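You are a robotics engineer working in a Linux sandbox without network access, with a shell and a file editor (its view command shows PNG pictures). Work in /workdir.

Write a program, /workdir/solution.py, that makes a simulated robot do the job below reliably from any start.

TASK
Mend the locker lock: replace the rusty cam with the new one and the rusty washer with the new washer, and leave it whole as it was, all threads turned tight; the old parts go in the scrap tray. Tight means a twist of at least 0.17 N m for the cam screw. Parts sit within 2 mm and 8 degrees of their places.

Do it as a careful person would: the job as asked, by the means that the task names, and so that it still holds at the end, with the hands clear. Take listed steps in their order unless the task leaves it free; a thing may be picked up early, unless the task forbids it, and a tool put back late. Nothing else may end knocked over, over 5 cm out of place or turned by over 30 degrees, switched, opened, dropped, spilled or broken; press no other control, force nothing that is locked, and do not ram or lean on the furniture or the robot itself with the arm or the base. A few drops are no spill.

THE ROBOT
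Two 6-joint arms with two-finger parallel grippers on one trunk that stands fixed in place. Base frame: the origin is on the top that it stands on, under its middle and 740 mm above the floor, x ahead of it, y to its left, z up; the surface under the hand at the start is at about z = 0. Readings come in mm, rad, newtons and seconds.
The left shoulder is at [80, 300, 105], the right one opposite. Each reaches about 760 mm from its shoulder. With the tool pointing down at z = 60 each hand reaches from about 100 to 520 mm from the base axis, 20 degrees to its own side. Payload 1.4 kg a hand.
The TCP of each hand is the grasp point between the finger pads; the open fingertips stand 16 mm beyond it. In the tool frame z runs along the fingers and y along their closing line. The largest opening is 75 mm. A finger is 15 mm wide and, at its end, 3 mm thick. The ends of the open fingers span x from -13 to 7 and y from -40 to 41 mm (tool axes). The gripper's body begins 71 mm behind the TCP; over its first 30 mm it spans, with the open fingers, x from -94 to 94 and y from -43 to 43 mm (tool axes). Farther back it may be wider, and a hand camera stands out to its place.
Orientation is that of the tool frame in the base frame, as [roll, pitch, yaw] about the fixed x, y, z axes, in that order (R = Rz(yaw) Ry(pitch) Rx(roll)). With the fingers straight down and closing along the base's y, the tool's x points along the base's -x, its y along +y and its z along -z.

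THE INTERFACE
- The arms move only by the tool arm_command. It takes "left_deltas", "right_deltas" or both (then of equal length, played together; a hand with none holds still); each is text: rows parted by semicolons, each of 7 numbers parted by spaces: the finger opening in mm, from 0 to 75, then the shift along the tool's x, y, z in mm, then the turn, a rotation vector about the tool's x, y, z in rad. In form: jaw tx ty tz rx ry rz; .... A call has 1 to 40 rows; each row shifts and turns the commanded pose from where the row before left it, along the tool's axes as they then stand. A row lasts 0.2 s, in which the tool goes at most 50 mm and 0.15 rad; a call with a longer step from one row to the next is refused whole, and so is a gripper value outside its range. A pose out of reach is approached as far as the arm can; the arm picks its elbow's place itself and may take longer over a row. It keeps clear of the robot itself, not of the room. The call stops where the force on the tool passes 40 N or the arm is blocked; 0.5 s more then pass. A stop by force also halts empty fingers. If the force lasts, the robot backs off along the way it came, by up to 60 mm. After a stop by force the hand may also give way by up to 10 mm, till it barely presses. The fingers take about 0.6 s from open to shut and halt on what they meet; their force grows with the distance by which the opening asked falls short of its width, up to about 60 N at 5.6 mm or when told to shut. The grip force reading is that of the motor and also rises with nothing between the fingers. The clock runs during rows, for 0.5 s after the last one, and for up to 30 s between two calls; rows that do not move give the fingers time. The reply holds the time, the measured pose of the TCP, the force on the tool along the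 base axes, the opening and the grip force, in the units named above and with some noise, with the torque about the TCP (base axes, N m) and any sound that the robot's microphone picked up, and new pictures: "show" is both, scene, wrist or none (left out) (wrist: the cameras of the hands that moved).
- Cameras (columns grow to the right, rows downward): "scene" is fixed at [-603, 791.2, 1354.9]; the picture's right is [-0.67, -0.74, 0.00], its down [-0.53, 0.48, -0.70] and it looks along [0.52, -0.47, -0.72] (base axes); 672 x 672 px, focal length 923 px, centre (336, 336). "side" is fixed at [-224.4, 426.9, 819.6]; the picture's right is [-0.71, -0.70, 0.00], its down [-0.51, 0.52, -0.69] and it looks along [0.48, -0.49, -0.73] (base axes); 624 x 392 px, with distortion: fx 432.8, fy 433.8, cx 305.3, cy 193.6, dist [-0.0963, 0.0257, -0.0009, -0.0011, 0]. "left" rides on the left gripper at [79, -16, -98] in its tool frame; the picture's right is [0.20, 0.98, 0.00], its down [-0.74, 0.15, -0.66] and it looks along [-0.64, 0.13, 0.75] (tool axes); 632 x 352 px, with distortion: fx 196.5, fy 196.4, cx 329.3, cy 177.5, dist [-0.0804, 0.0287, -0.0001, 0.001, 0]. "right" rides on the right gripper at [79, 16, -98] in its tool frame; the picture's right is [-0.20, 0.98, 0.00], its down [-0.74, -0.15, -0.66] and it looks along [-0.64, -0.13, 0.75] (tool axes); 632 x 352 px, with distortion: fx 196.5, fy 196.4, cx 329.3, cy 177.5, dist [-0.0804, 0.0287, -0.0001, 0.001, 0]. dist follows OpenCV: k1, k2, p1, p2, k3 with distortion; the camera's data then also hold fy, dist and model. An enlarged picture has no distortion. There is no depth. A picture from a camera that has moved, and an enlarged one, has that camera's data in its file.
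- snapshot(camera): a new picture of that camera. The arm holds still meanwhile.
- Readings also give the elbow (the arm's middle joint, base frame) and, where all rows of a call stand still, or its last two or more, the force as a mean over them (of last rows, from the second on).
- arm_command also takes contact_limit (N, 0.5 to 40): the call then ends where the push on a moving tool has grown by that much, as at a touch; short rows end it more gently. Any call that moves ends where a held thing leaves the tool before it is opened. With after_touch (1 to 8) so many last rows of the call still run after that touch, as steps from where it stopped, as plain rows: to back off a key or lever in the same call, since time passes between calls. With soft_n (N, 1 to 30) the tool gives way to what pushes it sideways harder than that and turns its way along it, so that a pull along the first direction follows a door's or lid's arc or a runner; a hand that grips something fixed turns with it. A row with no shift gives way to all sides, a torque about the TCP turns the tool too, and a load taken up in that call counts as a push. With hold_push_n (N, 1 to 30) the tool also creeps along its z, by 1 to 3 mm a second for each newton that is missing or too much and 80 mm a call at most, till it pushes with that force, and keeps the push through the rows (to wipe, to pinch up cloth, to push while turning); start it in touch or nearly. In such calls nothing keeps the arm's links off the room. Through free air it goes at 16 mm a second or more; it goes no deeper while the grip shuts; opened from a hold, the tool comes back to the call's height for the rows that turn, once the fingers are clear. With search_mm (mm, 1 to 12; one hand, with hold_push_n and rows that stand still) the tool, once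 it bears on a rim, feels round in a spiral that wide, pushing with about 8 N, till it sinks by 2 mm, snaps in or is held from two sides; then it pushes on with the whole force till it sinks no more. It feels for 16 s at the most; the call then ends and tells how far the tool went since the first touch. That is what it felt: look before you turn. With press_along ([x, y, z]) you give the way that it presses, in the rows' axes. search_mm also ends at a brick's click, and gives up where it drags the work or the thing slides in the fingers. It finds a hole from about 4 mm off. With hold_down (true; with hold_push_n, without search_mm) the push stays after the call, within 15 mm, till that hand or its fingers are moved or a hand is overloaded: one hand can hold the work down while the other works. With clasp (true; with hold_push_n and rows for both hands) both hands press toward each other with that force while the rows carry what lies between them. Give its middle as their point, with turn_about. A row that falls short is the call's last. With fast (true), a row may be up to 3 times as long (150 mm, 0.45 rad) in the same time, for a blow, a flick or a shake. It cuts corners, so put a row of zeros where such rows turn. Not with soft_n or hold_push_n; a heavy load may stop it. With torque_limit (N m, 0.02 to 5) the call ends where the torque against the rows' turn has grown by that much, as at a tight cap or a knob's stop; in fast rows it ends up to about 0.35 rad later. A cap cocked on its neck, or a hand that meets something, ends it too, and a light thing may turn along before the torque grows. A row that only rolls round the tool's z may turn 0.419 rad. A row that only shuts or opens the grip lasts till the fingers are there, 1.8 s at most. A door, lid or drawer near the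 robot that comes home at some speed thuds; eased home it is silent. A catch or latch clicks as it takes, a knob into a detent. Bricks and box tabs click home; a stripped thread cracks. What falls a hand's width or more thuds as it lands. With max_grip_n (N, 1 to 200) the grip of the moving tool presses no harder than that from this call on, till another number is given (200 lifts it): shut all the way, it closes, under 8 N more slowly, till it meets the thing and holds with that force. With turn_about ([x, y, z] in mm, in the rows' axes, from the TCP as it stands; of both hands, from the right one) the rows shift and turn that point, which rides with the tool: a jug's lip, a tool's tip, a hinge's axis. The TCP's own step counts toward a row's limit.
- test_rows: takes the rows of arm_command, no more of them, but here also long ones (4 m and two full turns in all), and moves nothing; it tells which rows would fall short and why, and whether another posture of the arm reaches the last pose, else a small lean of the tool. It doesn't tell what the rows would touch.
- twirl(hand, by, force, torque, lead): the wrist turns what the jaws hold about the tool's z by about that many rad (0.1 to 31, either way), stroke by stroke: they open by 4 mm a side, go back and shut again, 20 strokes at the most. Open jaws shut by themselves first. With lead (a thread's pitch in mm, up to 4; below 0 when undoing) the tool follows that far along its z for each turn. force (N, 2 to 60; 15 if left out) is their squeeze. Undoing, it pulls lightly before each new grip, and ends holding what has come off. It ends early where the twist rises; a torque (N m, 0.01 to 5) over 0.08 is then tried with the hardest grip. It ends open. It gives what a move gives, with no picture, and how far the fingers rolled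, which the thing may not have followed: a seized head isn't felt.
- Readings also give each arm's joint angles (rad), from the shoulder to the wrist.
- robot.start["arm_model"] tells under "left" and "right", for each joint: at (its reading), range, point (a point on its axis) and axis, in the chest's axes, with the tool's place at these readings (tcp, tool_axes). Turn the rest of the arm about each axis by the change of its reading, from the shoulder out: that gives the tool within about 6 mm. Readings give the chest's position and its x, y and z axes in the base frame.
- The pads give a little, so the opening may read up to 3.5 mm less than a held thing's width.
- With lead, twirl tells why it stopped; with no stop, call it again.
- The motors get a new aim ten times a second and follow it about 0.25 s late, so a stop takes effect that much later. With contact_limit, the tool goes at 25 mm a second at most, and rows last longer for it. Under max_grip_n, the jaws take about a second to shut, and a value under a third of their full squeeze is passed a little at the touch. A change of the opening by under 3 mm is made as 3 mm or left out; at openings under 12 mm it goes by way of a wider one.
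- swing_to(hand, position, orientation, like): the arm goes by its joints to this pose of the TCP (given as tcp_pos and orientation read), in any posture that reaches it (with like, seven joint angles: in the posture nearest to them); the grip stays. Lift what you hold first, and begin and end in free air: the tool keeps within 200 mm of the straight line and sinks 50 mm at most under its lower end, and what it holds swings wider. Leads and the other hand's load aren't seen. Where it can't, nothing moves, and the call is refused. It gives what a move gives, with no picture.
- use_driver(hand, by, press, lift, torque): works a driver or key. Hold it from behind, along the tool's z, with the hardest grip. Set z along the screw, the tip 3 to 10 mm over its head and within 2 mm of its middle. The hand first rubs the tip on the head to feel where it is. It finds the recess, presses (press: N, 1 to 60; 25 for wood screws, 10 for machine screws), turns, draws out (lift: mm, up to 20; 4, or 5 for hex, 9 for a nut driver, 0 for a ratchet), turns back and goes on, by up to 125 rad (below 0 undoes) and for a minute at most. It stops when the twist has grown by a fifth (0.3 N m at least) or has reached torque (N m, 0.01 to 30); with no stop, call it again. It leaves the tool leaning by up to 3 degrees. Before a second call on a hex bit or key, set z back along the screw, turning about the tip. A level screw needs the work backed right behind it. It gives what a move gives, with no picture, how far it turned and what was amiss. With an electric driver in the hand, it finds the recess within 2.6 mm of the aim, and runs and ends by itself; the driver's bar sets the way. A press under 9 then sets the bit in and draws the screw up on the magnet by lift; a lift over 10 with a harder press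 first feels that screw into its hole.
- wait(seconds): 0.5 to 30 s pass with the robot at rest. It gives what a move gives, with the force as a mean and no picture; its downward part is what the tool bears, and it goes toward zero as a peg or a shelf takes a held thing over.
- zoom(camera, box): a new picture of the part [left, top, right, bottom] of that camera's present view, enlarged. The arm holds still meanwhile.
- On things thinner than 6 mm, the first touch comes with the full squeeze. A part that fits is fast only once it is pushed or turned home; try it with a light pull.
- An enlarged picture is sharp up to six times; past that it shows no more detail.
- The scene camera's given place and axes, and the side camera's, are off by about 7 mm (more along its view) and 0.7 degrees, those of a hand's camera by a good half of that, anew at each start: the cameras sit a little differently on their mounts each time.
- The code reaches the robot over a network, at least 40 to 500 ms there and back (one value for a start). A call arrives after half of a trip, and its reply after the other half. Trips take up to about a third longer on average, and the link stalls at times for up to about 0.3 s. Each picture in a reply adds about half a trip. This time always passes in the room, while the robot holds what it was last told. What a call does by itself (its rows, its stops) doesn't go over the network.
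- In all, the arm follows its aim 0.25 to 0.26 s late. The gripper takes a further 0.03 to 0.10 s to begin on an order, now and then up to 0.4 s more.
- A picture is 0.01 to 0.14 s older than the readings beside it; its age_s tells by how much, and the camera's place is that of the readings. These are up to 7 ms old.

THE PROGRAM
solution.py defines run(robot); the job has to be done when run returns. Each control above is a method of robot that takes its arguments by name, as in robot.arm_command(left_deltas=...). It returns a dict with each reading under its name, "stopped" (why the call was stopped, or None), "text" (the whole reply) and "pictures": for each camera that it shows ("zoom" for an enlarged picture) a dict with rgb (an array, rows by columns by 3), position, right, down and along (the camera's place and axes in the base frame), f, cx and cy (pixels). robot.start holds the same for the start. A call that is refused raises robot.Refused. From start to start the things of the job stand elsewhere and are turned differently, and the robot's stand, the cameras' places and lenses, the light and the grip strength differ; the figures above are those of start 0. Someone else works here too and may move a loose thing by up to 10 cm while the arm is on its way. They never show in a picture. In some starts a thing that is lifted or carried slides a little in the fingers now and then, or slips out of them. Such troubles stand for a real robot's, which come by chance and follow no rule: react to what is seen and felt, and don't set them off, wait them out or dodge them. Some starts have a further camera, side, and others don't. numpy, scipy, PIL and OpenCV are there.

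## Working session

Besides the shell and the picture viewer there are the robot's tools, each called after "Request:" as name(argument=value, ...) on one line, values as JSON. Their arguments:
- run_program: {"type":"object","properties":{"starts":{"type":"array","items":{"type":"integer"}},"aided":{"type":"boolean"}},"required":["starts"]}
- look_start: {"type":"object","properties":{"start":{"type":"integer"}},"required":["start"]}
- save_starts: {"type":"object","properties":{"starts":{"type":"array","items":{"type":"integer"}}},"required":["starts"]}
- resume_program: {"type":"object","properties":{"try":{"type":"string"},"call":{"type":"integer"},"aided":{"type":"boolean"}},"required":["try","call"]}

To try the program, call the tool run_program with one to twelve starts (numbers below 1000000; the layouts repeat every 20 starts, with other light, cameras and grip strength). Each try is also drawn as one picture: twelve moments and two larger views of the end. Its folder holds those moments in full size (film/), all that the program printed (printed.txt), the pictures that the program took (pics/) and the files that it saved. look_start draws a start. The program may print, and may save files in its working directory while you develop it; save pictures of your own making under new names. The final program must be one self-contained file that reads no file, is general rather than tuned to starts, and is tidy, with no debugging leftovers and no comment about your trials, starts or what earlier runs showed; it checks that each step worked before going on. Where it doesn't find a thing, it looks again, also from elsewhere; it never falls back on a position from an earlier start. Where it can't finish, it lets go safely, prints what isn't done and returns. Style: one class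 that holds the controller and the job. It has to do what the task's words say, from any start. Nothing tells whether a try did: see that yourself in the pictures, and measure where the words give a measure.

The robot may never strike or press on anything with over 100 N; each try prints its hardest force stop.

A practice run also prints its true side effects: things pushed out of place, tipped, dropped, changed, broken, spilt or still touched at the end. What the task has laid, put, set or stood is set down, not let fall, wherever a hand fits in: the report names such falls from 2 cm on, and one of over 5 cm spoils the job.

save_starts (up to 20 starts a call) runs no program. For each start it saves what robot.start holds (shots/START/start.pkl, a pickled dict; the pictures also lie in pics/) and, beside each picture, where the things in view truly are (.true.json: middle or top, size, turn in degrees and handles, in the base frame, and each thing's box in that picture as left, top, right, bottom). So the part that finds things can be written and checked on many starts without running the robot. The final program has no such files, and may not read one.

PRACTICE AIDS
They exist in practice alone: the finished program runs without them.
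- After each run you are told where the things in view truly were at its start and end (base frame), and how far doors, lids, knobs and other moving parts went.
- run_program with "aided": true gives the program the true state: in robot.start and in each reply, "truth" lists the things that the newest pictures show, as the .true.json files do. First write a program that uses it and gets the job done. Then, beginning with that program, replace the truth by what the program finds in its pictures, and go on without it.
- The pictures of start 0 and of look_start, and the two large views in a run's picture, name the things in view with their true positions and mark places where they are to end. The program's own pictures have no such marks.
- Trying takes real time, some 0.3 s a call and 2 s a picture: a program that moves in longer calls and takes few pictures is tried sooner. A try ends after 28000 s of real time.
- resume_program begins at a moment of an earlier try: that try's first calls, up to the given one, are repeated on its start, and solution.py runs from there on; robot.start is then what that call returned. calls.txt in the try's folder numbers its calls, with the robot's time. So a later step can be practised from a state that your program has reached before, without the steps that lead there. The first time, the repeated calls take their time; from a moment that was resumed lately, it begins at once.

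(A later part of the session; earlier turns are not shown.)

```bash
cd /workdir; cat src/10_geometry.py src/20_shapes.py src/30_vision.py
```

```text
"""Mend the locker lock: swap its cam and washer for new ones and tighten the screw again.

Lengths are in mm, poses are 4 x 4 matrices in the base frame. A part's own frame lies in the middle
of its hole on the top face, with z up and x along the cam's tongue. The arms' readings are only
locally true, so each thing is measured with the camera of the hand that is about to touch it.
"""
from contextlib import suppress
from functools import partial
from itertools import product
from types import SimpleNamespace as Record

import cv2
import numpy as np
from scipy.optimize import least_squares
from scipy.spatial.transform import Rotation

# ------------------------------------------------------------------------------------- geometry


def rotation(vector):
    return cv2.Rodrigues(np.asarray(vector, float).reshape(3, 1))[0]


def rotvec(matrix):
    return Rotation.from_matrix(matrix[:3, :3]).as_rotvec()


def frame(turn=np.eye(3), place=(0, 0, 0)):
    pose = np.eye(4)
    pose[:3, :3], pose[:3, 3] = turn, place
    return pose


def inverse(pose):
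    return frame(pose[:3, :3].T, -pose[:3, :3].T @ pose[:3, 3])


def shift(x=0, y=0, z=0):
    return frame(place=(x, y, z))


def spin(x=0, y=0, z=0):
    """A turn by a rotation vector in degrees."""
    return frame(rotation(np.radians([x, y, z])))


def apply(pose, points):
    return np.asarray(points, float) @ pose[:3, :3].T + pose[:3, 3]


def blend(start, end, share):
    step = inverse(start) @ end
    return start @ frame(rotation(rotvec(step) * share), step[:3, 3] * share)


def yaw_of(pose):
    return np.degrees(np.arctan2(pose[1, 0], pose[0, 0]))


def tilt_of(pose):
    return np.degrees(np.arccos(min(1, abs(pose[2, 2]))))


def level(pose):
    return shift(*pose[:3, 3]) @ spin(z=yaw_of(pose))


def wrap(degrees, period=360):
    return (degrees + period / 2) % period - period / 2


def reaching(heading, lean=0):
    """The tool pose that has the fingertips' lowest edge at the origin.

    The hand faces along the heading, with its camera behind it, and points that way by the lean.
    """
    contact = 1.4 + np.clip(lean / 6, -4, 4)
    corner = 7 if lean > 0 else -4.2
    rise = (corner - contact) * np.sin(np.radians(lean))
    return shift(z=rise) @ spin(z=heading) @ spin(y=180 - lean) @ shift(-contact, 0, -16)


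# --------------------------------------------------------------------------------------- shapes


def arc(radius, first=0, last=360, centre=(0, 0)):
    angles = np.radians(np.linspace(first, last, max(4, int(abs(last - first) / 7.5)) + 1))
    return np.c_[np.cos(angles), np.sin(angles)] * radius + centre


def rectangle(length, width, centre=(0, 0)):
    return np.array([[-1, -1], [1, -1], [1, 1], [-1, 1], [-1, -1]]) * (length / 2, width / 2) + centre


def prism(outline, *heights):
    return np.vstack([np.c_[outline, np.full(len(outline), z)] for z in heights])


def edges(corners, step=.8, underside=False):
    """Samples along a line of points: place, direction, and whether only a facing wall shows it."""
    rows, corners = [], np.asarray(corners, float)
    for a, b in zip(corners[:-1], corners[1:]):
        length = np.linalg.norm(b - a)
        count = max(1, round(length / step))
        if length > 1e-6:
            rows += [[*(a + (b - a) * (k + .5) / count), *(b - a) / length, underside]
                     for k in range(count)]
    return np.array(rows)


def plate(outlines, top, bottom, step=.8):
    return np.vstack([edges(prism(outline, z), step, z == bottom)
                      for z in (top, bottom) for outline in outlines])


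def washer_outline():
    quarter = np.vstack([[[14.5, -1.5], [14.5, 1.5]], arc(15.96, 5.4, 84.6)])
    return np.vstack([quarter @ spin(z=90 * k)[:2, :2].T for k in range(4)] + [quarter[:1]])


def cam_outline():
    return np.vstack([arc(12, 80, 280), arc(3, -80, 0, (30, -4)), arc(3, 0, 80, (30, 4)),
                      arc(12, 80, 280)[:1]])


def screw_edges(eye):
    """The loose screw's rims and flanks that show from an eye in its frame."""
    across = np.array([-eye[1], eye[0]]) / (np.hypot(*eye[:2]) + 1e-9)
    flanks = [edges([(*across * radius, low), (*across * radius, high)], .5)
              for size, low, high in ((2.95, -9.1, 0), (5.5, 1, 3.8)) for radius in (size, -size)]
    rows = np.vstack([LOOSE_SCREW.edges, *flanks])
    rays = rows[:, None, :3] + np.linspace(.3, 18, 60)[:, None] * eye / np.linalg.norm(eye)
    inside = np.hypot(rays[..., 0], rays[..., 1]) < np.interp(rays[..., 2], *SCREW_PROFILE, 0, 0) - .1
    return rows[~inside.any(1)]


def fingertips(opening):
    """The fingers' edges that a hand's camera sees, in the tool's axes, from the fingers' end."""
    rows = []
    for side in (1, -1):
        inner = opening / 2 + .1
        for a, b, step in (((4.5, 0, 16), (-3, 0, 16), .7), ((-5.6, 0, 14.5), (-18.5, 0, 0), 1.5),
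                           ((6.7, 1.2, 15.3), (6.7, 2.1, 15.3), .15), ((7, 3.18, 13), (7.1, 5.73, -2), 1)):
            rows.append(edges((np.array([a, b]) + (0, inner, -16)) * (1, side, 1), step))
    return Record(edges=np.vstack(rows), size=35)


def finger_solids(opening):
    """Convex pieces of the two fingers, in the tool frame."""
    sections = [(16, -4.5, 3), (-10, -28, 7.5), (-58, -70, 28)]
    return [np.array([(x, side * (opening / 2 + y), z) for z, front, thick in pair
                      for x in (front, 7.2) for y in (0, thick)])
            for side in (1, -1) for pair in (sections[:2], sections[1:])]


def hand_points(opening):
    """Points on the fingers, the gripper's body and the camera's line of sight, in the tool frame."""
    fingers = [(solid[:4] + (solid[4:8] - solid[:4]) * share) * (1, side, 1)
               for solid in finger_solids(opening)[:2] for side in (1, -1)
               for share in np.linspace(0, 1, 9)]
    fingers += [(ring + ring[::-1]) / 2 for ring in fingers]
    body = list(product(np.linspace(-94, 100, 9), np.linspace(-46, 46, 5), (-71, -120)))
    sight = [np.linspace((20, side, 0), (54, side, -50), 6) for side in (-12, 0, 12)]
    return np.vstack([*fingers, body, *sight])


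def gaps(points, obstacle):
    """How far points lie beside an obstacle, and how far above it."""
    into, half, radius = obstacle
    local = apply(into, points)
    outside = np.abs(local[:, :2]) - half
    return np.linalg.norm(np.maximum(outside, 0), axis=1) + np.minimum(outside.max(1), 0) - radius, local[:, 2]


def room(track, obstacles):
    """For each point of a track, how far it is from the obstacles that stand beside its first point."""
    distances = [beside for beside, above in (gaps(track, obstacle) for obstacle in obstacles)
                 if above[0] < (-10 if beside[0] < 0 else 12)]
    return np.minimum(np.min(distances, 0), 45)


HOLE = rectangle(9.6, 9.6)[::-1]
WASHER_OUTLINE, CAM_OUTLINE = washer_outline(), cam_outline()
PITCH = 1.
SCREW_PROFILE = (-10, -9.1, 0, 0, 1, 1, 3.8, 5), (2.25, 2.95, 2.95, 7.5, 7.5, 5.5, 5.5, 4.5)  # z, radius
LEANING = [(0, 0), *arc(15)[:-1:8], *arc(28)[:-1:4]]
TOPPLED = [(0, 0), *arc(22)[:-1:6], *arc(45)[:-1:3], *arc(62)[:-1:2], *arc(125)[:-1:6], (180, 0)]
BLOCK_AT, RAILS_AT = (0, -33), [(x, 25.5) for x in (-51.5, -29.5, 15.5, 49)]

# A shape has edges, points on its face that show its colour, a size, a period of symmetry and the
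# tilts at which it may rest. A grip is a heading, an offset along x, the width between the fingers,
# and a cost. The fingertips reach below a plate's top face by its depth.
WASHER = Record(edges=plate([WASHER_OUTLINE, HOLE], 0, -3), outline=WASHER_OUTLINE, size=32,
                period=90, face=arc(10)[::4], depth=2.9, tilts=LEANING,
                grips=[(heading, 0, 32, .5 if heading % 90 else 0) for heading in range(0, 360, 15)])
CAM = Record(edges=plate([CAM_OUTLINE, HOLE], 0, -3), outline=CAM_OUTLINE, size=40, period=360,
             face=np.vstack([arc(9.5)[::6], rectangle(12, 7, (21, 0))]), depth=3, tilts=LEANING,
             grips=[(0, 0, 24, 0), (180, 0, 24, 0), (90, 10.5, 45, 4), (270, 10.5, 45, 4)])
STACK = Record(edges=np.vstack([plate([CAM_OUTLINE], 0, -3), plate([WASHER_OUTLINE], -3, -6)]),
               solids=[prism(CAM_OUTLINE, 0, -3)], size=42, period=360,
               face=np.vstack([arc(11)[::6], rectangle(12, 7, (21, 0))]))
SCREW = Record(edges=np.vstack([plate([arc(7.5)], 1, 0), edges(prism(arc(4.5), 5)),
                                *[edges(prism(arc(5.5), z), underside=True) for z in (1, 3.8)]]),
               solids=[prism(arc(5.5), 1, 4.4)], size=20,
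               head=np.vstack([prism(arc(7.5), 0, 1), prism(arc(5.2), 5)]))
SCREW.hull = np.vstack([SCREW.head, prism(arc(2.5), -10)])
BORE = Record(edges=edges(prism(arc(2.5), -.2), .3), size=8)
SPINDLE = Record(edges=np.vstack([BORE.edges, edges(prism(rectangle(9, 9), -.2))]), size=12)
BARE_LOCK = Record(edges=np.vstack([SPINDLE.edges, edges(prism(arc(9), -6)),
                                    edges(prism(arc(9.5), -24), underside=True),
                                    edges(prism(arc(12.9, 30, 390)[::8], -24))]),
                   solids=[prism(rectangle(9, 9), -.2, -5.9), prism(arc(9.3), -6.5, -23.9)], size=22)
LOCK_WITH_WASHER = Record(edges=np.vstack([SPINDLE.edges, plate([WASHER_OUTLINE], -3, -6)]), size=32)
OPEN_LOCK = Record(edges=np.vstack([SPINDLE.edges, STACK.edges]), solids=STACK.solids, size=42)
HELD_SCREW = Record(edges=np.vstack([SCREW.edges, edges(prism(arc(2.25), -10), .3, underside=True)]),
                    solids=SCREW.solids + [prism(arc(7.5), 0, 1)], size=20)
LOOSE_SCREW = Record(edges=np.vstack([edges(prism(arc(radius)[::1 + (radius < 3)], z))
                                      for z, radius in zip(*SCREW_PROFILE)]),
                     size=20, period=1, face=arc(3)[:-1:8], tilts=TOPPLED)
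BLOCK = Record(edges=np.vstack([plate([rectangle(28, 22)], 0, -12), edges(prism(arc(3.5), 0), .3)]), size=28)
TRAY = Record(edges=plate([rectangle(130, 110)], 0, -30, 4), size=150, period=180,
              face=np.vstack([rectangle(100, 80), rectangle(50, 40)]), hull=prism(rectangle(130, 110), 0, -30))
BOARD = Record(edges=np.vstack([plate([rectangle(140, 100)], 0, -8, 4),
                                edges(prism(rectangle(28, 22, BLOCK_AT), 12), 3),
                                edges(prism(arc(3.5, centre=BLOCK_AT)[::3], 12), 2),
                                *[edges(prism(rectangle(5, 26, at), 8), 4) for at in RAILS_AT[:2]]]),
               size=100, period=360, face=np.vstack([rectangle(120, 80), rectangle(60, 30)]))
DOOR_RIM = np.vstack([edges(prism(rectangle(250, 200, (-101, -22)), -20), 3),
                      edges(prism(rectangle(247, 197, (-101, -22))[::-1], -28), 3, underside=True)])

# Obstacles: the middle of the top, length, width and corner radius, in the frame of a thing.
MAST = [((0, 0, 55), 0, 0, 50), ((0, 0, 105), 0, 0, 33), ((0, 0, 900), 0, 0, 25)]
DOOR = [((-101, -22, -26), 250, 200, 0), ((0, 0, -6), 0, 0, 9),
        *[((x, -22, -18), 3, 200, 0) for x in (-224.5, 22.5)],
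        *[((-101, y, -18), 250, 3, 0) for y in (-120.5, 76.5)],
        *[((-128, y, -12), 170, 26, 0) for y in (-127, 85)]]
FITTINGS = [((0, 0, 0), 140, 100, 0), ((*BLOCK_AT, 18), 28, 22, 0),
            *[((*at, 8), 5, 26, 0) for at in RAILS_AT]]
CAM_BOX = [((10.5, 0, 0), 45, 24, 0)]
TRAY_WALLS = [*[((x, 0, 0), 3, 110, 0) for x in (-63.5, 63.5)], *[((0, y, 0), 130, 3, 0) for y in (-53.5, 53.5)]]

# How the old parts look while they lie on the spindle.
MOUNTED = {"rusty cam": Record(**vars(CAM) | vars(OPEN_LOCK) | {"depth": 3.3}),
           "rusty washer": Record(**vars(WASHER) | {"edges": LOCK_WITH_WASHER.edges + 3 * np.eye(7)[2],
                                                   "depth": 4.5})}

# A colour is a tint and its spread.
BRASS, STEEL, RUST = (.18, .78, .18, .27), (0, .07, .13, .17), (.43, .33, .16, .18)
WOOD, RED = (.17, .33, .15, .18), (1, .1, .35, .25)

# The things to be found: shape, colour, and the heights at which the top face may lie.
THINGS = {
    "lock": (STACK, RUST, (60,)), "tray": (TRAY, RED, (30,)), "board": (BOARD, WOOD, (8,)),
    "new washer": (WASHER, BRASS, (6, 40)), "new cam": (CAM, STEEL, (4, 19, 40)),
    "rusty washer": (WASHER, RUST, (6, 40)), "rusty cam": (CAM, RUST, (6, 40)),
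    "screw": (LOOSE_SCREW, STEEL, (14, 39, 63)),
}


# --------------------------------------------------------------------------------------- vision


def camera_pose(picture):
    axes = np.c_[picture["right"], picture["down"], picture["along"]]
    return frame(Rotation.from_matrix(axes).as_matrix(), picture["position"])


def make_view(picture, pose):
    """A picture with its camera. Its screens are pixel tests for what stands in front."""
    image = cv2.GaussianBlur(picture["rgb"].astype(np.float32), (0, 0), .8)
    return Record(image=image, pose=pose, focal=picture["f"], screens=[],
                  centre=np.array([picture["cx"], picture["cy"]]))


def project(view, points):
    local = apply(inverse(view.pose), points)
    return view.centre + view.focal * local[..., :2] / np.maximum(local[..., 2:], 1)


def in_picture(view, pixels, border=3):
    return ((pixels > border) & (pixels < np.array(view.image.shape[1::-1]) - border)).all(-1)


def sample(image, pixels):
    grid = np.clip(pixels - .5, -9, 9999).astype(np.float32).reshape(len(pixels), -1, 2)
    values = cv2.remap(image, grid, None, cv2.INTER_LINEAR, borderMode=cv2.BORDER_REPLICATE)
    return values.reshape(pixels.shape[:-1] + image.shape[2:])


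def beyond(view, points, pixels):
    """How far pixels lie outside the convex outline of these points."""
    corners = project(view, points)
    hull = corners[cv2.convexHull(corners.astype(np.float32), returnPoints=False)[:, 0]]
    sides = np.roll(hull, -1, 0) - hull
    normals = sides[:, ::-1] * (1, -1) / (np.linalg.norm(sides, axis=1)[:, None] + 1e-9)
    return (pixels @ normals.T - (hull * normals).sum(1)).max(-1)


def silhouette(view, points, grow=2.5):
    """A test for whether pixels are covered by the convex body of these points."""
    return lambda pixels: beyond(view, points, pixels) < grow


def plate_screen(view, pose, outline):
    """A test for whether pixels are covered by a plate with a square hole."""
    body = silhouette(view, apply(pose, prism(outline, 0, -3)))
    top, bottom = (silhouette(view, apply(pose, prism(HOLE, z)), -2.5) for z in (0, -3))
    return lambda pixels: body(pixels) & ~(top(pixels) & bottom(pixels))


def facing(shape, eye):
    """The edges that aren't hidden beneath their own wall from an eye in the shape's frame."""
    if shape is LOOSE_SCREW:
        return screw_edges(eye)
    rows = shape.edges
    sight = eye - rows[:, :3]
    sight /= np.linalg.norm(sight, axis=1)[:, None]
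    return rows[(rows[:, 6] == 0) | (rows[:, 4] * sight[:, 0] - rows[:, 3] * sight[:, 1] > .12)]


def shown_edges(view, shape, pose):
    """The edges of a shape that the camera can see."""
    rows = facing(shape, apply(inverse(pose), view.pose[:3, 3]))
    pixels = project(view, apply(pose, rows[:, :3]))
    shown = unscreened(view, pixels)
    for solid in getattr(shape, "solids", ()):
        below = rows[:, 2] < solid[:, 2].min() + .01
        shown &= ~(below & silhouette(view, apply(pose, solid), -.5)(pixels))
    return rows[shown]


def find_edges(view, points, directions, reach):
    """For each edge point: its normal in the picture, the way to the picture's edge, and a weight."""
    pixels = project(view, points)
    along = project(view, points + directions * .1) - pixels
    along /= np.linalg.norm(along, axis=1)[:, None] + 1e-9
    normals = along[:, ::-1] * (1, -1)
    steps = np.arange(-int(2 * reach) - 4, int(2 * reach) + 5) / 2
    grid = (pixels[:, None, None] + steps[:, None, None] * normals[:, None, None]
            + np.array([-1.5, 0, 1.5])[:, None] * along[:, None, None])
    profile = sample(view.image, grid).mean(2)
    slope = np.linalg.norm(profile[:, 4:] - profile[:, :-4], axis=2)
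    slope *= 5 / np.sqrt(profile.mean((1, 2)) + 10)[:, None]
    steps, middle = steps[3:-3], slope[:, 1:-1]
    peaks = (middle >= slope[:, :-2]) & (middle >= slope[:, 2:])
    best = (peaks * middle / (middle + 6) * np.exp(-(steps / reach) ** 2)).argmax(1)
    each = np.arange(len(best))
    a, b, c = (slope[each, best + k] for k in range(3))
    offsets = steps[best] + np.clip((a - c) / np.minimum(a - 2 * b + c, -1e-6), -2, 2) / 4
    return normals, offsets, peaks[each, best] * b ** 2 / (b ** 2 + 9)


def fit(view, shape, pose, slack=(8, 8, 8, 6, 6, 8), reach=1.8):
    """Pull a shape's edges onto the picture's. The slack (mm, degrees) ties it to the first pose."""
    prior, stiffness = pose, np.diag(1 / np.r_[slack[:3], np.radians(slack[3:])] ** 2)
    scale = view.focal / np.linalg.norm(pose[:3, 3] - view.pose[:3, 3])
    for span in np.geomspace(max(3, reach * scale), 2.5, 9):
        rows = shown_edges(view, shape, pose)
        if len(rows) < 8:
            return Record(pose=pose, score=0., share=0.)
        points = apply(pose, rows[:, :3])
        normals, offsets, weights = find_edges(view, points, rows[:, 3:6] @ pose[:3, :3].T, span)
        local = apply(inverse(view.pose), points)
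        pull = np.c_[normals, -(normals * local[:, :2]).sum(1) / local[:, 2]] * view.focal / local[:, 2:]
        pull = pull @ view.pose[:3, :3].T @ pose[:3, :3]
        jacobian = np.c_[pull, np.cross(rows[:, :3], pull)]
        back, step = inverse(pose) @ prior, np.zeros(6)
        for width in np.array([.6, .4, .3, .25]) * span:
            trust = weights / (1 + ((offsets - jacobian @ step) / width) ** 2) ** 2 / max(1, span / 3) ** 2
            step = np.linalg.solve(jacobian.T @ (jacobian * trust[:, None]) + stiffness,
                                   jacobian.T @ (trust * offsets)
                                   + stiffness @ np.r_[back[:3, 3], rotvec(back)])
        pose = pose @ frame(rotation(step[3:]), step[:3])
    agreement = weights * np.exp(-.5 * (offsets - jacobian @ step) ** 2)
    return Record(pose=pose, score=agreement.mean(), share=len(rows) / len(shape.edges))


def tint(rgb):
    """How much redder than green and how much greener than blue, whatever the brightness."""
    logs = np.log(rgb + 12)
    return logs[..., :2] - logs[..., 1:]


def likeness(rgb, colour):
    """From 0 to 1, how well pixels agree with a colour: its tint and the spread of that."""
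    return np.exp(-.5 * (((tint(rgb) - colour[:2]) / colour[2:]) ** 2).sum(-1) ** 2).astype(np.float32)


def unscreened(view, pixels):
    seen = in_picture(view, pixels)
    for screen in view.screens:
        seen &= ~screen(pixels)
    return seen


def edge_maps(view, plane, scale, cells, colour):
    """The picture laid onto a plane: how strong its edges are in eight directions, then its colour."""
    native = view.focal / np.linalg.norm(plane[:3, 3] - view.pose[:3, 3])
    image = cv2.GaussianBlur(view.image, (0, 0), max(.3, .5 * native / scale))
    axis = np.arange(-cells, cells + 1) / scale
    pixels = project(view, apply(plane, np.dstack([*np.meshgrid(axis, axis), np.zeros((len(axis),) * 2)])))
    seen, top = unscreened(view, pixels), cv2.GaussianBlur(sample(image, pixels), (0, 0), .8)
    dx, dy = (cv2.Sobel(np.log(top + 12), cv2.CV_32F, k, 1 - k) / 8 for k in (1, 0))
    slopes = [np.linalg.norm(dx * float(np.cos(a)) + dy * float(np.sin(a)), axis=2)
              for a in np.arange(8) * np.pi / 8]
    slopes = [np.maximum(slopes[k] - .7 * slopes[k - 4], 0) for k in range(8)]
    maps = [np.where(seen, slope / (slope + .05), np.float32(.2)) for slope in slopes]
    return maps + [np.where(seen, likeness(top, colour), np.float32(.4))] if colour else maps


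def roundness(maps, scale):
    """From 0 to 1, how well edges of all directions meet within a screw's width of each cell."""
    strength, direction = np.clip(2.5 * np.max(maps, 0) - .5, 0, 1), np.argmax(maps, 0)
    shares = [cv2.GaussianBlur(strength * (direction == k), (0, 0), 4 * scale) for k in range(8)]
    return np.minimum(np.min(shares, 0) / .03, 1)


def candidates(view, shape, colour, around, radius, yaws=(0,), heights=(0,), tilts=((0, 0),)):
    """Scores and poses, best first, where a shape shows near a given pose."""
    scale = min(44 / shape.size, 1.2 * view.focal / np.linalg.norm(around[:3, 3] - view.pose[:3, 3]))
    pad = int((np.linalg.norm(shape.edges[:, :2], axis=1) + 2 * np.abs(shape.edges[:, 2])).max() * scale) + 2
    free, found = int(radius * scale), []

    def gather(maps, points, layers):
        cells = np.clip(np.round(points * scale), -pad, pad).astype(int) + pad
        return sum(maps[k][y:y + 2 * free + 1, x:x + 2 * free + 1]
                   for (x, y), k in zip(cells, layers)) / len(cells)

    for height in heights:
        plane = shift(z=height) @ shift(*around[:3, 3])
        maps = edge_maps(view, plane, scale, free + pad, colour)
        if colour and shape is LOOSE_SCREW:
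            maps[8] *= roundness(maps[:8], scale)
        eye = apply(inverse(plane), view.pose[:3, 3])
        for turn in (spin(*tilt) @ frame(around[:3, :3]) @ spin(z=yaw) for tilt in tilts for yaw in yaws):
            rows = facing(shape, apply(inverse(turn), eye))
            rows = rows[(rows[:, 6] == 0) | (radius < 100)]
            rows = rows[::max(1, len(rows) // 80)]
            ends = apply(turn, [rows[:, :3], rows[:, :3] + rows[:, 3:6]]) - eye
            points, ahead = eye[:2] - ends[..., :2] * eye[2] / ends[..., 2:]
            across = np.arctan2(*(ahead - points).T[::-1]) * 8 / np.pi + 4
            score = gather(maps, points, np.round(across).astype(int) % 8)
            if colour:
                score *= .25 + gather(maps, shape.face @ turn[:2, :2].T, [8] * len(shape.face))
            y, x = np.unravel_index(score.argmax(), score.shape)
            found.append((score[y, x], plane @ shift((x - free) / scale, (y - free) / scale) @ turn))
    return sorted(found, key=lambda each: -each[0])


def measure(view, shape, starts, colour=None, least=.55, share=.25, **options):
    """The best fit of a shape from several first poses, or None if the shape isn't there."""
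    best = max((fit(view, shape, pose, **options) for pose in starts), key=lambda each: each.score)
    if best.score < least or best.share < share:
        return None
    if colour:
        pixels = project(view, apply(best.pose, prism(shape.face, 0)))
        rgb = sample(view.image, pixels)[unscreened(view, pixels)]
        glare = np.clip((rgb[:, 1] - 170) / 50, 0, 1) * (shape.size < 50)
        if len(rgb) == 0 or np.maximum(likeness(rgb, colour), glare).mean() < .35:
            return None
    return best.pose


def search(view, shape, guess, radius, colour=None, yaws=(-6, 0, 6), heights=(-5, 0, 5), tilts=((0, 0),),
           **options):
    """The pose of a shape within a radius of a guess, or None."""
    starts = [pose for _, pose in candidates(view, shape, colour, guess, radius, yaws, heights, tilts)[:5]]
    return measure(view, shape, [guess] + starts, colour, reach=shape.size / 18, **options)


def search_red(view, shape, guess):
    """The level pose near a guess in which a shape best covers what is red in the picture, or None."""
    pixels = np.mgrid[4:view.image.shape[1]:10, 4:view.image.shape[0]:10].reshape(2, -1).T.astype(float)
    pixels = pixels[unscreened(view, pixels)]
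    red = np.clip((tint(sample(view.image, pixels))[:, 0] - .5) / .25, 0, 1)

    def placed(change):
        return guess @ shift(*change[:3]) @ spin(z=change[3])

    def cover(change):
        return .5 - .5 * np.tanh(beyond(view, apply(placed(change), shape.hull), pixels) / 10)

    def misfit(change):
        return np.r_[(cover(change) - red) * (1 + red) / 2, change / (60, 60, 12, 180)]

    best = min((least_squares(misfit, [0, 0, 0, yaw], max_nfev=20) for yaw in (-45, 0, 45, 90)),
               key=lambda each: each.cost).x
    shared, either = np.minimum(cover(best), red).sum(), np.maximum(cover(best), red).sum()
    return placed(best) if shared > max(40, either / 2) else None
```

```bash
cd /workdir; cat src/50_controller.py src/60_sight.py
```

```text
# ------------------------------------------------------------------------------------ the robot

JOINTS = [0, 1, 3, 4, 5, 6]
DEAD_BAND = np.array([8, 25, 17, 19, 19, 13]) * 1e-3  # rad that a joint may rest off its command
BREAKAWAY = np.array([[10, 28, 21, 19, 19, 13], [10, 20, 14, 19, 19, 12]]) * 1e-3  # backward, forward
MID_REACH, LOAD_FRICTION = 340, np.array([0, 5e-5, 0, 0, 0, 0])  # what each mm of reach adds to that
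JOINT_SETS = np.array(list(product([0, 1], repeat=6))[1:], float)
FINGERTIPS, SCREW_TIP = shift(z=16), shift(z=-10)
TRAVEL_HEIGHT, FREE_AHEAD, FOOT_ROOM = 130, 370, 200
HOVER = 30  # height over a grip from which it is looked at
HEAD_WIDTH = 11
HEAD_GRIP = 1.7  # height of the fingertips over the underside of the screw's flange
HEAD_HOLD = shift(z=HEAD_GRIP) @ reaching(0)
FLANGE_HOLD, FLANGE_LEAN = shift(-1.4, 0, -13.7), 31  # a screw lies at twice that lean
UPRIGHT = .9  # cosine of the greatest tilt at which the screw counts as standing
ON_SPINDLE = 2.8  # height of a plate that lies on the spindle's end
SNUG, TIGHT = .1, (.22, .2, .18)  # N m; the lower twists are for fingers that slip at the higher
RUN_UP = 45  # degrees of free turn, which a stop on torque needs to tell the joints' friction
AIMS = [(0, 0), (0, -.5), (0, .5), (.7, 0), (-.7, 0), (0, -1), (0, 1)]  # tried around a hole's middle
LEANS = (0, 5, 10, 15, 20, 25, 30, -10)
STEEP_GRIPS = [(37, 0), (44, 0), (44, 6)]  # lean, and mm short of the middle of a part in a tight spot
PARKING_COST, RELAY_COST, HOPELESS = 12, 60, 400
PLATE_GRIP, FULL_GRIP = 25, 200  # N; a hard squeeze can shoot a plate out of the fingertips
OLD_PARTS, NEW_PARTS = ("rusty cam", "rusty washer"), ("new washer", "new cam")
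SPOTS = {"tray": list(product((-20, 0, 20), (-10, 0, 10), (-26,))), "board": [(-43, -18, 0), (43, -18, 0)]}
STROKE = 105  # degrees that the hand turns to either side of the arm's direction
VIEWPOINTS = [(200, 190, 10), (300, 200, 0), (240, 110, 60),  # x, y and heading toward the middle
              (300, 330, -20), (170, 100, 30), (340, 80, 30), (230, 300, 90), (200, 380, -30)]


class Unfinished(Exception):
    """A step that could not be done."""


class LockRepair:
    def __init__(self, robot):
        self.robot = robot
        self.left, self.right = self.hands = [self.make_hand(name) for name in ("left", "right")]
        self.places, self.ring, self.laid, self.failed = {}, {}, [], []
        self.screw_parked = False
        self.read(robot.start)
        for hand in self.hands:
            hand.aim, hand.command = hand.joints, hand.pose
            hand.stated_mount = inverse(hand.pose) @ camera_pose(robot.start["pictures"][hand.name])
            hand.mount = hand.stated_mount

    # -- kinematics

    def make_hand(self, name):
        start = self.robot.start
        model, picture = start["arm_model"][name], start["pictures"][name]
        chest = np.array(start["chest position"])
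        axes = np.array(model["axis"])[JOINTS]
        tool = Rotation.from_matrix(np.array(model["tool_axes"]).T).as_matrix()
        return Record(
            name=name, side=1 if name == "left" else -1, jaw=75, held=None, lock=None,
            rest=np.array(model["at"])[JOINTS], limits=np.array(model["range"])[JOINTS] + (.015, -.015),
            points=np.array(model["point"])[JOINTS] + chest,
            axes=axes / np.linalg.norm(axes, axis=1)[:, None],
            tool=frame(tool, model["tcp"] + chest), breakaway=BREAKAWAY.copy(),
            focal=picture["f"], centre=np.array([picture["cx"], picture["cy"]]),
            size=np.array(picture["rgb"].shape[1::-1]))

    @staticmethod
    def forward(hand, joints):
        """The tool's pose and Jacobian at these joint angles."""
        pose, axes, points = np.eye(4), [], []
        for axis, point, angle in zip(hand.axes, hand.points, joints - hand.rest):
            axes.append(pose[:3, :3] @ axis)
            points.append(apply(pose, point))
            turn = rotation(axis * angle)
            pose = pose @ frame(turn, point - turn @ point)
        pose = pose @ hand.tool
        return pose, np.vstack([np.cross(axes, pose[:3, 3] - points).T, np.transpose(axes)])

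    @staticmethod
    def miss(pose, goal):
        return np.r_[goal[:3, 3] - pose[:3, 3], rotvec(goal @ inverse(pose))]

    def approach(self, hand, goal, joints):
        """The joint angles near these that come closest to a pose, and by how many mm they miss it."""
        low, high = hand.limits.T
        weight = np.array([1, 1, 1, 200, 200, 200])
        for _ in range(16):
            pose, jacobian = self.forward(hand, joints)
            error, jacobian = self.miss(pose, goal) * weight, jacobian * weight[:, None]
            if np.abs(error).max() < .002:
                break
            pull = jacobian.T @ error
            jacobian *= np.where(pull < 0, joints > low, joints < high)
            damping = np.eye(6) * (1 + np.linalg.norm(error))
            step = np.linalg.solve(jacobian.T @ jacobian + damping, jacobian.T @ error)
            joints = np.clip(joints + step * .3 / max(.3, np.abs(step).max()), low, high)
        return joints, np.linalg.norm(error)

    def posture(self, hand, goal, margin=.04):
        """Joint angles for a pose, and whether they reach it with a margin to their limits."""
        bearing = self.bearing(hand, goal[:3, 3])
        base, roll = np.radians([bearing, wrap(yaw_of(goal) + 180 - bearing)]) * np.sign(hand.axes[[0, 5], 2])
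        joints, missed = self.approach(hand, goal, np.array([base, .4, 1.5, 1.1, np.pi / 2, roll]))
        return joints, missed < .1 and np.abs(joints[:, None] - hand.limits).min() > margin

    @staticmethod
    def bearing(hand, point):
        x, y = point[:2] - hand.points[0, :2]
        return np.degrees(np.arctan2(y, x))

    # -- motion

    def read(self, reply):
        """Take in the readings, and note how far a held thing has come."""
        for hand in self.hands:
            held = self.holds(hand)
            turn = Rotation.from_euler("xyz", reply[hand.name + "_orientation"]).as_matrix()
            hand.pose = frame(turn, reply[hand.name + "_tcp_pos"])
            coarse = np.array(reply[hand.name + "_joint angles"])[JOINTS]
            hand.joints = self.approach(hand, hand.pose, coarse)[0]
            hand.width = reply[hand.name + "_gripper_width"]
            if held and (self.holds(hand) or reply["stopped"]):
                self.places[hand.held.name] = level(hand.pose @ hand.held.pose)
        return reply

    @staticmethod
    def holds(hand):
        return hand.held is not None and hand.width > max(hand.held.width - 12, 6)

    def aim_here(self):
        """Command the poses that the hands have, since a stop leaves both commands at unknown places."""
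        for hand in self.hands:
            hand.aim, hand.command = hand.joints, hand.pose
            angles = Rotation.from_matrix(hand.pose[:3, :3]).as_euler("xyz")
            with suppress(self.robot.Refused):
                self.read(self.robot.swing_to(hand=hand.name, position=hand.pose[:3, 3].tolist(),
                                              orientation=angles.tolist(),
                                              like=np.insert(hand.joints, 2, 0).tolist()))

    def stations(self, hand, start, end):
        """The fewest tool poses between two sets of joint angles such that each step fits a row."""
        count = int(np.abs(end - start).max() / .145) + 1
        while True:
            poses = [self.forward(hand, joints)[0] for joints in np.linspace(start, end, count + 1)]
            steps = [self.miss(a, b) for a, b in zip(poses, poses[1:])]
            if all(np.linalg.norm(s[:3]) < 30 and np.linalg.norm(s[3:]) < .145 for s in steps):
                return poses[1:]
            count += 1

    @staticmethod
    def row(hand, pose):
        """The row that takes the command to a pose, rounded as the robot does, so no error adds up."""
        step = inverse(hand.command) @ pose
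        move, turn = step[:3, 3].round(1), np.radians(np.degrees(rotvec(step)).round(2))
        hand.command = hand.command @ frame(rotation(turn), move)
        return " ".join(f"{x:.6f}" for x in (hand.jaw, *move, *turn))

    def play(self, hand, path, jaw=None, **limits):
        """Run through joint angles, a row or more for each. Tells why it was stopped, if it was."""
        if jaw is not None:
            hand.jaw = jaw
        rows = []
        for joints in np.clip(path, *hand.limits.T):
            rows += [self.row(hand, pose) for pose in self.stations(hand, hand.aim, joints)]
            hand.aim = joints
        for first in range(0, len(rows), 40):
            limits[hand.name + "_deltas"] = ";".join(rows[first:first + 40])
            reply = self.read(self.robot.arm_command(**limits))
            if reply["stopped"] or "out of reach" in reply["text"]:
                self.aim_here()
                return reply["stopped"] or "out of reach"
        return None

    def line(self, hand, goal, step=20, start=None):
        """Joint angles along the straight way to a pose, or as close to it as the arm gets."""
        joints = hand.aim if start is None else start
        pose, path = self.forward(hand, joints)[0], []
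        whole = self.miss(pose, goal)
        count = int(max(np.linalg.norm(whole[:3]) / step, np.linalg.norm(whole[3:]) / .14)) + 1
        for k in range(1, count + 1):
            joints = self.approach(hand, blend(pose, goal, k / count), joints)[0]
            path.append(joints)
        return path

    @staticmethod
    def shake(joints):
        """A dying shake about these joint angles, which leaves friction nothing to hold."""
        swing = DEAD_BAND * [1, 1, -1, 1, 1, 1]
        sizes = np.linspace(1.5, .9, 8) * np.resize([1, -1], 8)
        return [joints + swing * size for size in np.repeat(sizes, 2)] + [joints]

    def glide(self, hand, goal, **options):
        path = self.line(hand, goal)
        return self.play(hand, path + self.shake(path[-1]), **options)

    def overhead(self, hand, pose):
        """Joint angles at travel height over a pose, off the robot's feet and within the arm's reach."""
        pose = shift(z=max(0, TRAVEL_HEIGHT - pose[2, 3])) @ pose
        for away in self.from_feet(hand, pose):
            pose = shift(*away * (FOOT_ROOM / np.linalg.norm(away) - 1)) @ pose
        inward = spin(z=self.bearing(hand, pose[:3, 3]))[:3, 0] * -1
        for back in range(0, 70, 10):
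            joints, reached = self.posture(hand, shift(*inward * back) @ pose)
            if reached:
                break
        return joints

    @staticmethod
    def from_feet(hand, pose):
        """The ways to a pose from the arm's own foot and from the mast, where these are close."""
        ways = [pose[:2, 3] - foot for foot in (hand.points[0, :2], 0)]
        return [way for way in ways if np.linalg.norm(way) < FOOT_ROOM]

    def way_up(self, hand):
        return self.line(hand, self.forward(hand, self.overhead(hand, hand.command))[0])

    def crossing(self, hand, start, end):
        """Joint angles for a swing between two postures, drawn back from the leaflet behind the door."""
        limit = max(FREE_AHEAD, *(self.forward(hand, joints)[0][0, 3] for joints in (start, end)))
        path = []
        for joints in np.linspace(start, end, int(np.abs(end - start).max() / .13) + 2)[1:]:
            pose = self.forward(hand, joints)[0]
            path.append(self.approach(hand, shift(min(0, limit - pose[0, 3])) @ pose, joints)[0])
        return path

    def travel(self, hand, goal, **options):
        """Go up, across and down to a pose."""
        for _ in range(2):
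            if np.linalg.norm((hand.pose - hand.command)[:3, 3]) > 30:
                self.aim_here()
            path = self.way_up(hand)
            path += self.crossing(hand, path[-1], self.overhead(hand, goal))
            path += self.line(hand, goal, start=path[-1])
            if np.linalg.norm((self.forward(hand, path[-1])[0] - goal)[:3, 3]) > 40:
                break
            if not self.play(hand, path, **options) or np.linalg.norm((hand.pose - goal)[:3, 3]) < 15:
                return
        raise Unfinished(f"the {hand.name} hand's way is blocked")

    def rise(self, hand, height):
        self.play(hand, self.line(hand, shift(z=height) @ hand.pose, step=6, start=hand.joints))

    def trim(self, hand, goal, tolerance, tries=12, learn=True, point=FINGERTIPS):
        """Nudge single joints past their friction until a point of the tool is within mm and degrees.

        Tells whether it has come near. If not, the robot may have cut rows short and moved the command.
        """
        weight = 1 / np.r_[tolerance[:3], np.radians([tolerance[3]] * 3)]
        while True:
            error = self.miss(hand.pose @ point, goal @ point)
            if tries <= 0 or (np.abs(error * weight) < (1, 1, 1, 2, 2, 2)).all():
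                near = np.linalg.norm(error[:3]) < 3.5
                if not near:
                    self.aim_here()
                return near
            jacobian = self.forward(hand, hand.joints)[1]
            jacobian[:3] += np.cross(jacobian[3:].T, hand.pose[:3, :3] @ point[:3, 3]).T
            stopped = self.nudge(hand, self.best_nudge(jacobian * weight[:, None], error * weight), learn)
            tries -= 3 if stopped else 1

    @staticmethod
    def best_nudge(jacobian, error):
        """The joint steps that promise the least error, given that each step scatters."""
        effect = (jacobian ** 2).sum(0)
        choices = []
        for used in JOINT_SETS:
            part = jacobian * used
            step = np.linalg.solve(part.T @ part + np.diag(effect * .04), part.T @ error)
            scatter = effect @ (used * .0005 ** 2 + .04 * step ** 2)
            choices.append((((error - part @ step) ** 2).sum() + scatter, step))
        step = min(choices, key=lambda choice: choice[0])[1]
        return step * min(1, .03 / np.abs(step).max())

    def nudge(self, hand, step, learn=True):
        """Kick joints by a step and their friction. An overshoot always corrects what is known of that."""
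        before, entry = hand.joints, ((step > 0).astype(int), np.arange(6))
        size, reach = np.abs(step), np.linalg.norm(hand.pose[:2, 3] - hand.points[0, :2])
        friction = hand.breakaway[entry] + LOAD_FRICTION * (reach - MID_REACH)
        kick = np.sign(step) * (friction + np.minimum(size / .7, size + .003))
        stopped = self.play(hand, [before + kick, before + kick, before + step])
        if not stopped:
            short = (size - (hand.joints - before) * np.sign(step)) * (size > 0)
            short = np.where(learn & (size < .008), short, np.minimum(short + .003, 0))
            hand.breakaway[entry] += np.clip(.5 * short, -.008, .002)
            hand.breakaway = np.clip(hand.breakaway, .55 * BREAKAWAY, 1.6 * BREAKAWAY)
        return stopped

    def set_jaw(self, hand, opening, **options):
        self.play(hand, [hand.aim], jaw=opening, **options)

    def let_go(self, hand, opening):
        """Take the push off the hand, open it and lift it away."""
        self.play(hand, [hand.joints])
        self.set_jaw(hand, opening)
        hand.held = None
        self.rise(hand, HOVER)

    def park(self, hand):
        self.travel(hand, shift(360, 400 * hand.side, 115) @ reaching(15 * hand.side))

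    # -- sight

    def look(self, hand, point=None, span=56):
        """A picture from a hand's camera: all of its view, or so many mm around a point."""
        half, middle = hand.size / 2, hand.size / 2
        if point is not None:
            local = apply(inverse(hand.pose @ hand.mount), point)
            depth = max(local[2], 30)
            half = half * np.clip(span * hand.focal / depth / hand.size[1], 1 / 6, 1)
            middle = np.clip(hand.centre + hand.focal * local[:2] / depth, half, hand.size - half)
        box = [int(round(x)) for x in (*(middle - half), *(middle + half))]
        picture = self.robot.zoom(camera=hand.name, box=box)["pictures"]["zoom"]
        hand.pose = camera_pose(picture) @ inverse(hand.stated_mount)
        view = make_view(picture, hand.pose @ hand.mount)
        view.screens = [silhouette(view, apply(hand.pose, solid), 4) for solid in finger_solids(hand.width)]
        return view

    def calibrate(self, hand):
        """Find out where the camera truly sits on the hand, from where it sees the fingertips."""
        for x, y, heading in VIEWPOINTS:
            self.travel(hand, self.viewpoint(hand, x, y, heading), jaw=60)
            self.read(self.robot.wait(seconds=.5))
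            at_rest = hand.pose
            view = self.look(hand, apply(hand.pose, (3, 0, 8)), 55)
            hand.stated_mount = inverse(at_rest) @ hand.pose @ hand.stated_mount
            view.screens, tips = [], hand.pose @ shift(z=16)
            seen = search(view, fingertips(hand.width), tips, 20, yaws=(0,), heights=range(-9, 10, 3),
                          least=.64, slack=(9, 9, 9, .05, .05, .05))
            if seen is not None:
                hand.mount = shift(*-(inverse(tips) @ seen)[:3, 3]) @ hand.mount
                return
        raise Unfinished(f"the {hand.name} camera doesn't show its fingers")

    @staticmethod
    def viewpoint(hand, x, y, heading):
        return shift(x, y * hand.side, 140) @ reaching(-heading * hand.side)

    def spot(self, hand, names):
        """Search a hand's whole view for things and note where they are. Gives those not found."""
        wide = self.look(hand)
        return [name for name in names if not self.spot_one(hand, wide, name)]

    def spot_one(self, hand, wide, name):
        shape, colour, heights = THINGS[name]
        ground, tried = shift(*apply(hand.pose, (-20, 0, 0))[:2]), []
        for score, guess in candidates(wide, shape, colour, ground, 230, range(0, shape.period, 12), heights):
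            if score < .38 or len(tried) == 2:
                break
            if all(np.linalg.norm(guess[:2, 3] - other) > 30 for other in tried):
                tried.append(guess[:2, 3])
                if self.locate(hand, name, guess, 14 + shape.size / 5) is not None:
                    return True
        return False

    def locate(self, hand, name, guess, radius):
        """Measure a thing near a guess and note where it is; None if it isn't there. It may lean."""
        shape, colour, heights = THINGS[name]
        if len(heights) == 1:
            guess = shift(z=heights[0] - guess[2, 3]) @ level(guess)
        view = self.look(hand, apply(guess, (*shape.face.mean(0), 0)), 1.25 * shape.size + 1.6 * radius)
        anew = radius > 10
        yaws, colour, least = (range(0, shape.period, 10), colour, .55) if anew else ((-6, 0, 6), None, .5)
        span, overlook = min(radius / 2, 12), (view.pose - guess)[2, 3]
        steps = np.linspace(-span, span, 3 + 2 * int(9 * span / max(overlook, 30)))
        pose = None
        if name in MOUNTED and self.on_lock(guess):
            pose = search(view, MOUNTED[name], guess, radius, colour, yaws, steps, least=least + .11 * anew)
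        if pose is None:
            pose = search_red(view, shape, guess) if colour is RED else search(
                view, shape, guess, radius, colour, yaws, steps, least=least)
        if pose is None and anew and len(heights) > 1:
            pose = search(view, shape, level(guess), radius, colour, yaws, (-8, 4), shape.tilts)
        if pose is None or not -25 < pose[2, 3] < 90:
            return None
        turn = yaw_of(inverse(guess) @ pose)
        self.places[name] = pose @ spin(z=wrap(turn, shape.period) - turn)
        return self.places[name]

    def see_door(self, hand, pose):
        """Measure the door's rim where it runs close to a pose; the lock tells that only roughly."""
        door = self.places["door"] = level(self.lock_for(hand))
        near = shift(*(inverse(door) @ pose)[:2, 3], -20)
        rim = DOOR_RIM - np.r_[near[:3, 3], np.zeros(4)]
        distances = np.linalg.norm(rim[:, :2], axis=1)
        if distances.min() < 80 and not self.on_lock(pose):
            seen = search(self.look(hand), Record(edges=rim[distances < 110], size=60), door @ near, 20,
                          yaws=(-4, 0, 4), heights=(0,), least=.7, share=.15, slack=(8, 8, 2, 2, 2, 4))
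            if seen is not None:
                self.places["door"] = level(seen) @ inverse(near)

    def on_lock(self, pose):
        return np.linalg.norm((pose - self.places["lock"])[:3, 3]) < 25

    def survey(self, names, first):
        """Look from one place after another until all these things are found."""
        for viewpoints in (VIEWPOINTS[:3], VIEWPOINTS[3:]):
            for hand in (first, self.other(first)):
                self.make_room(hand)
                for viewpoint in viewpoints:
                    with suppress(Unfinished):
                        self.travel(hand, self.viewpoint(hand, *viewpoint))
                    names = self.spot(hand, names)
                    if not names:
                        return
        raise Unfinished("not found: " + ", ".join(names))

    def find(self, hand, name):
        """Look for a thing anew: where it was or beneath that, all round, and then from other places."""
        known = self.places[name]
        if np.linalg.norm((hand.pose - known)[:2, 3]) > 120:
            self.make_room(hand)
            above = self.overhead(hand, shift(*known[:3, 3]) @ reaching(self.bearing(hand, known[:3, 3])))
            with suppress(Unfinished):
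                self.travel(hand, self.forward(hand, above)[0])
        self.play(hand, self.way_up(hand))
        self.aim_here()
        for height in (known[2, 3], *(z for z in THINGS[name][2] if abs(z - known[2, 3]) > 12)):
            if height < 80 and self.locate(hand, name, shift(z=height - known[2, 3]) @ known, 60) is not None:
                return
        if self.spot(hand, [name]):
            self.survey([name], hand)

    def other(self, hand):
        return self.left if hand is self.right else self.right

    def make_room(self, hand):
        other = self.other(hand)
        for _ in range(3):
            if other.pose[1, 3] * other.side < 280:
                self.park(other)
                self.keep_screw()
```

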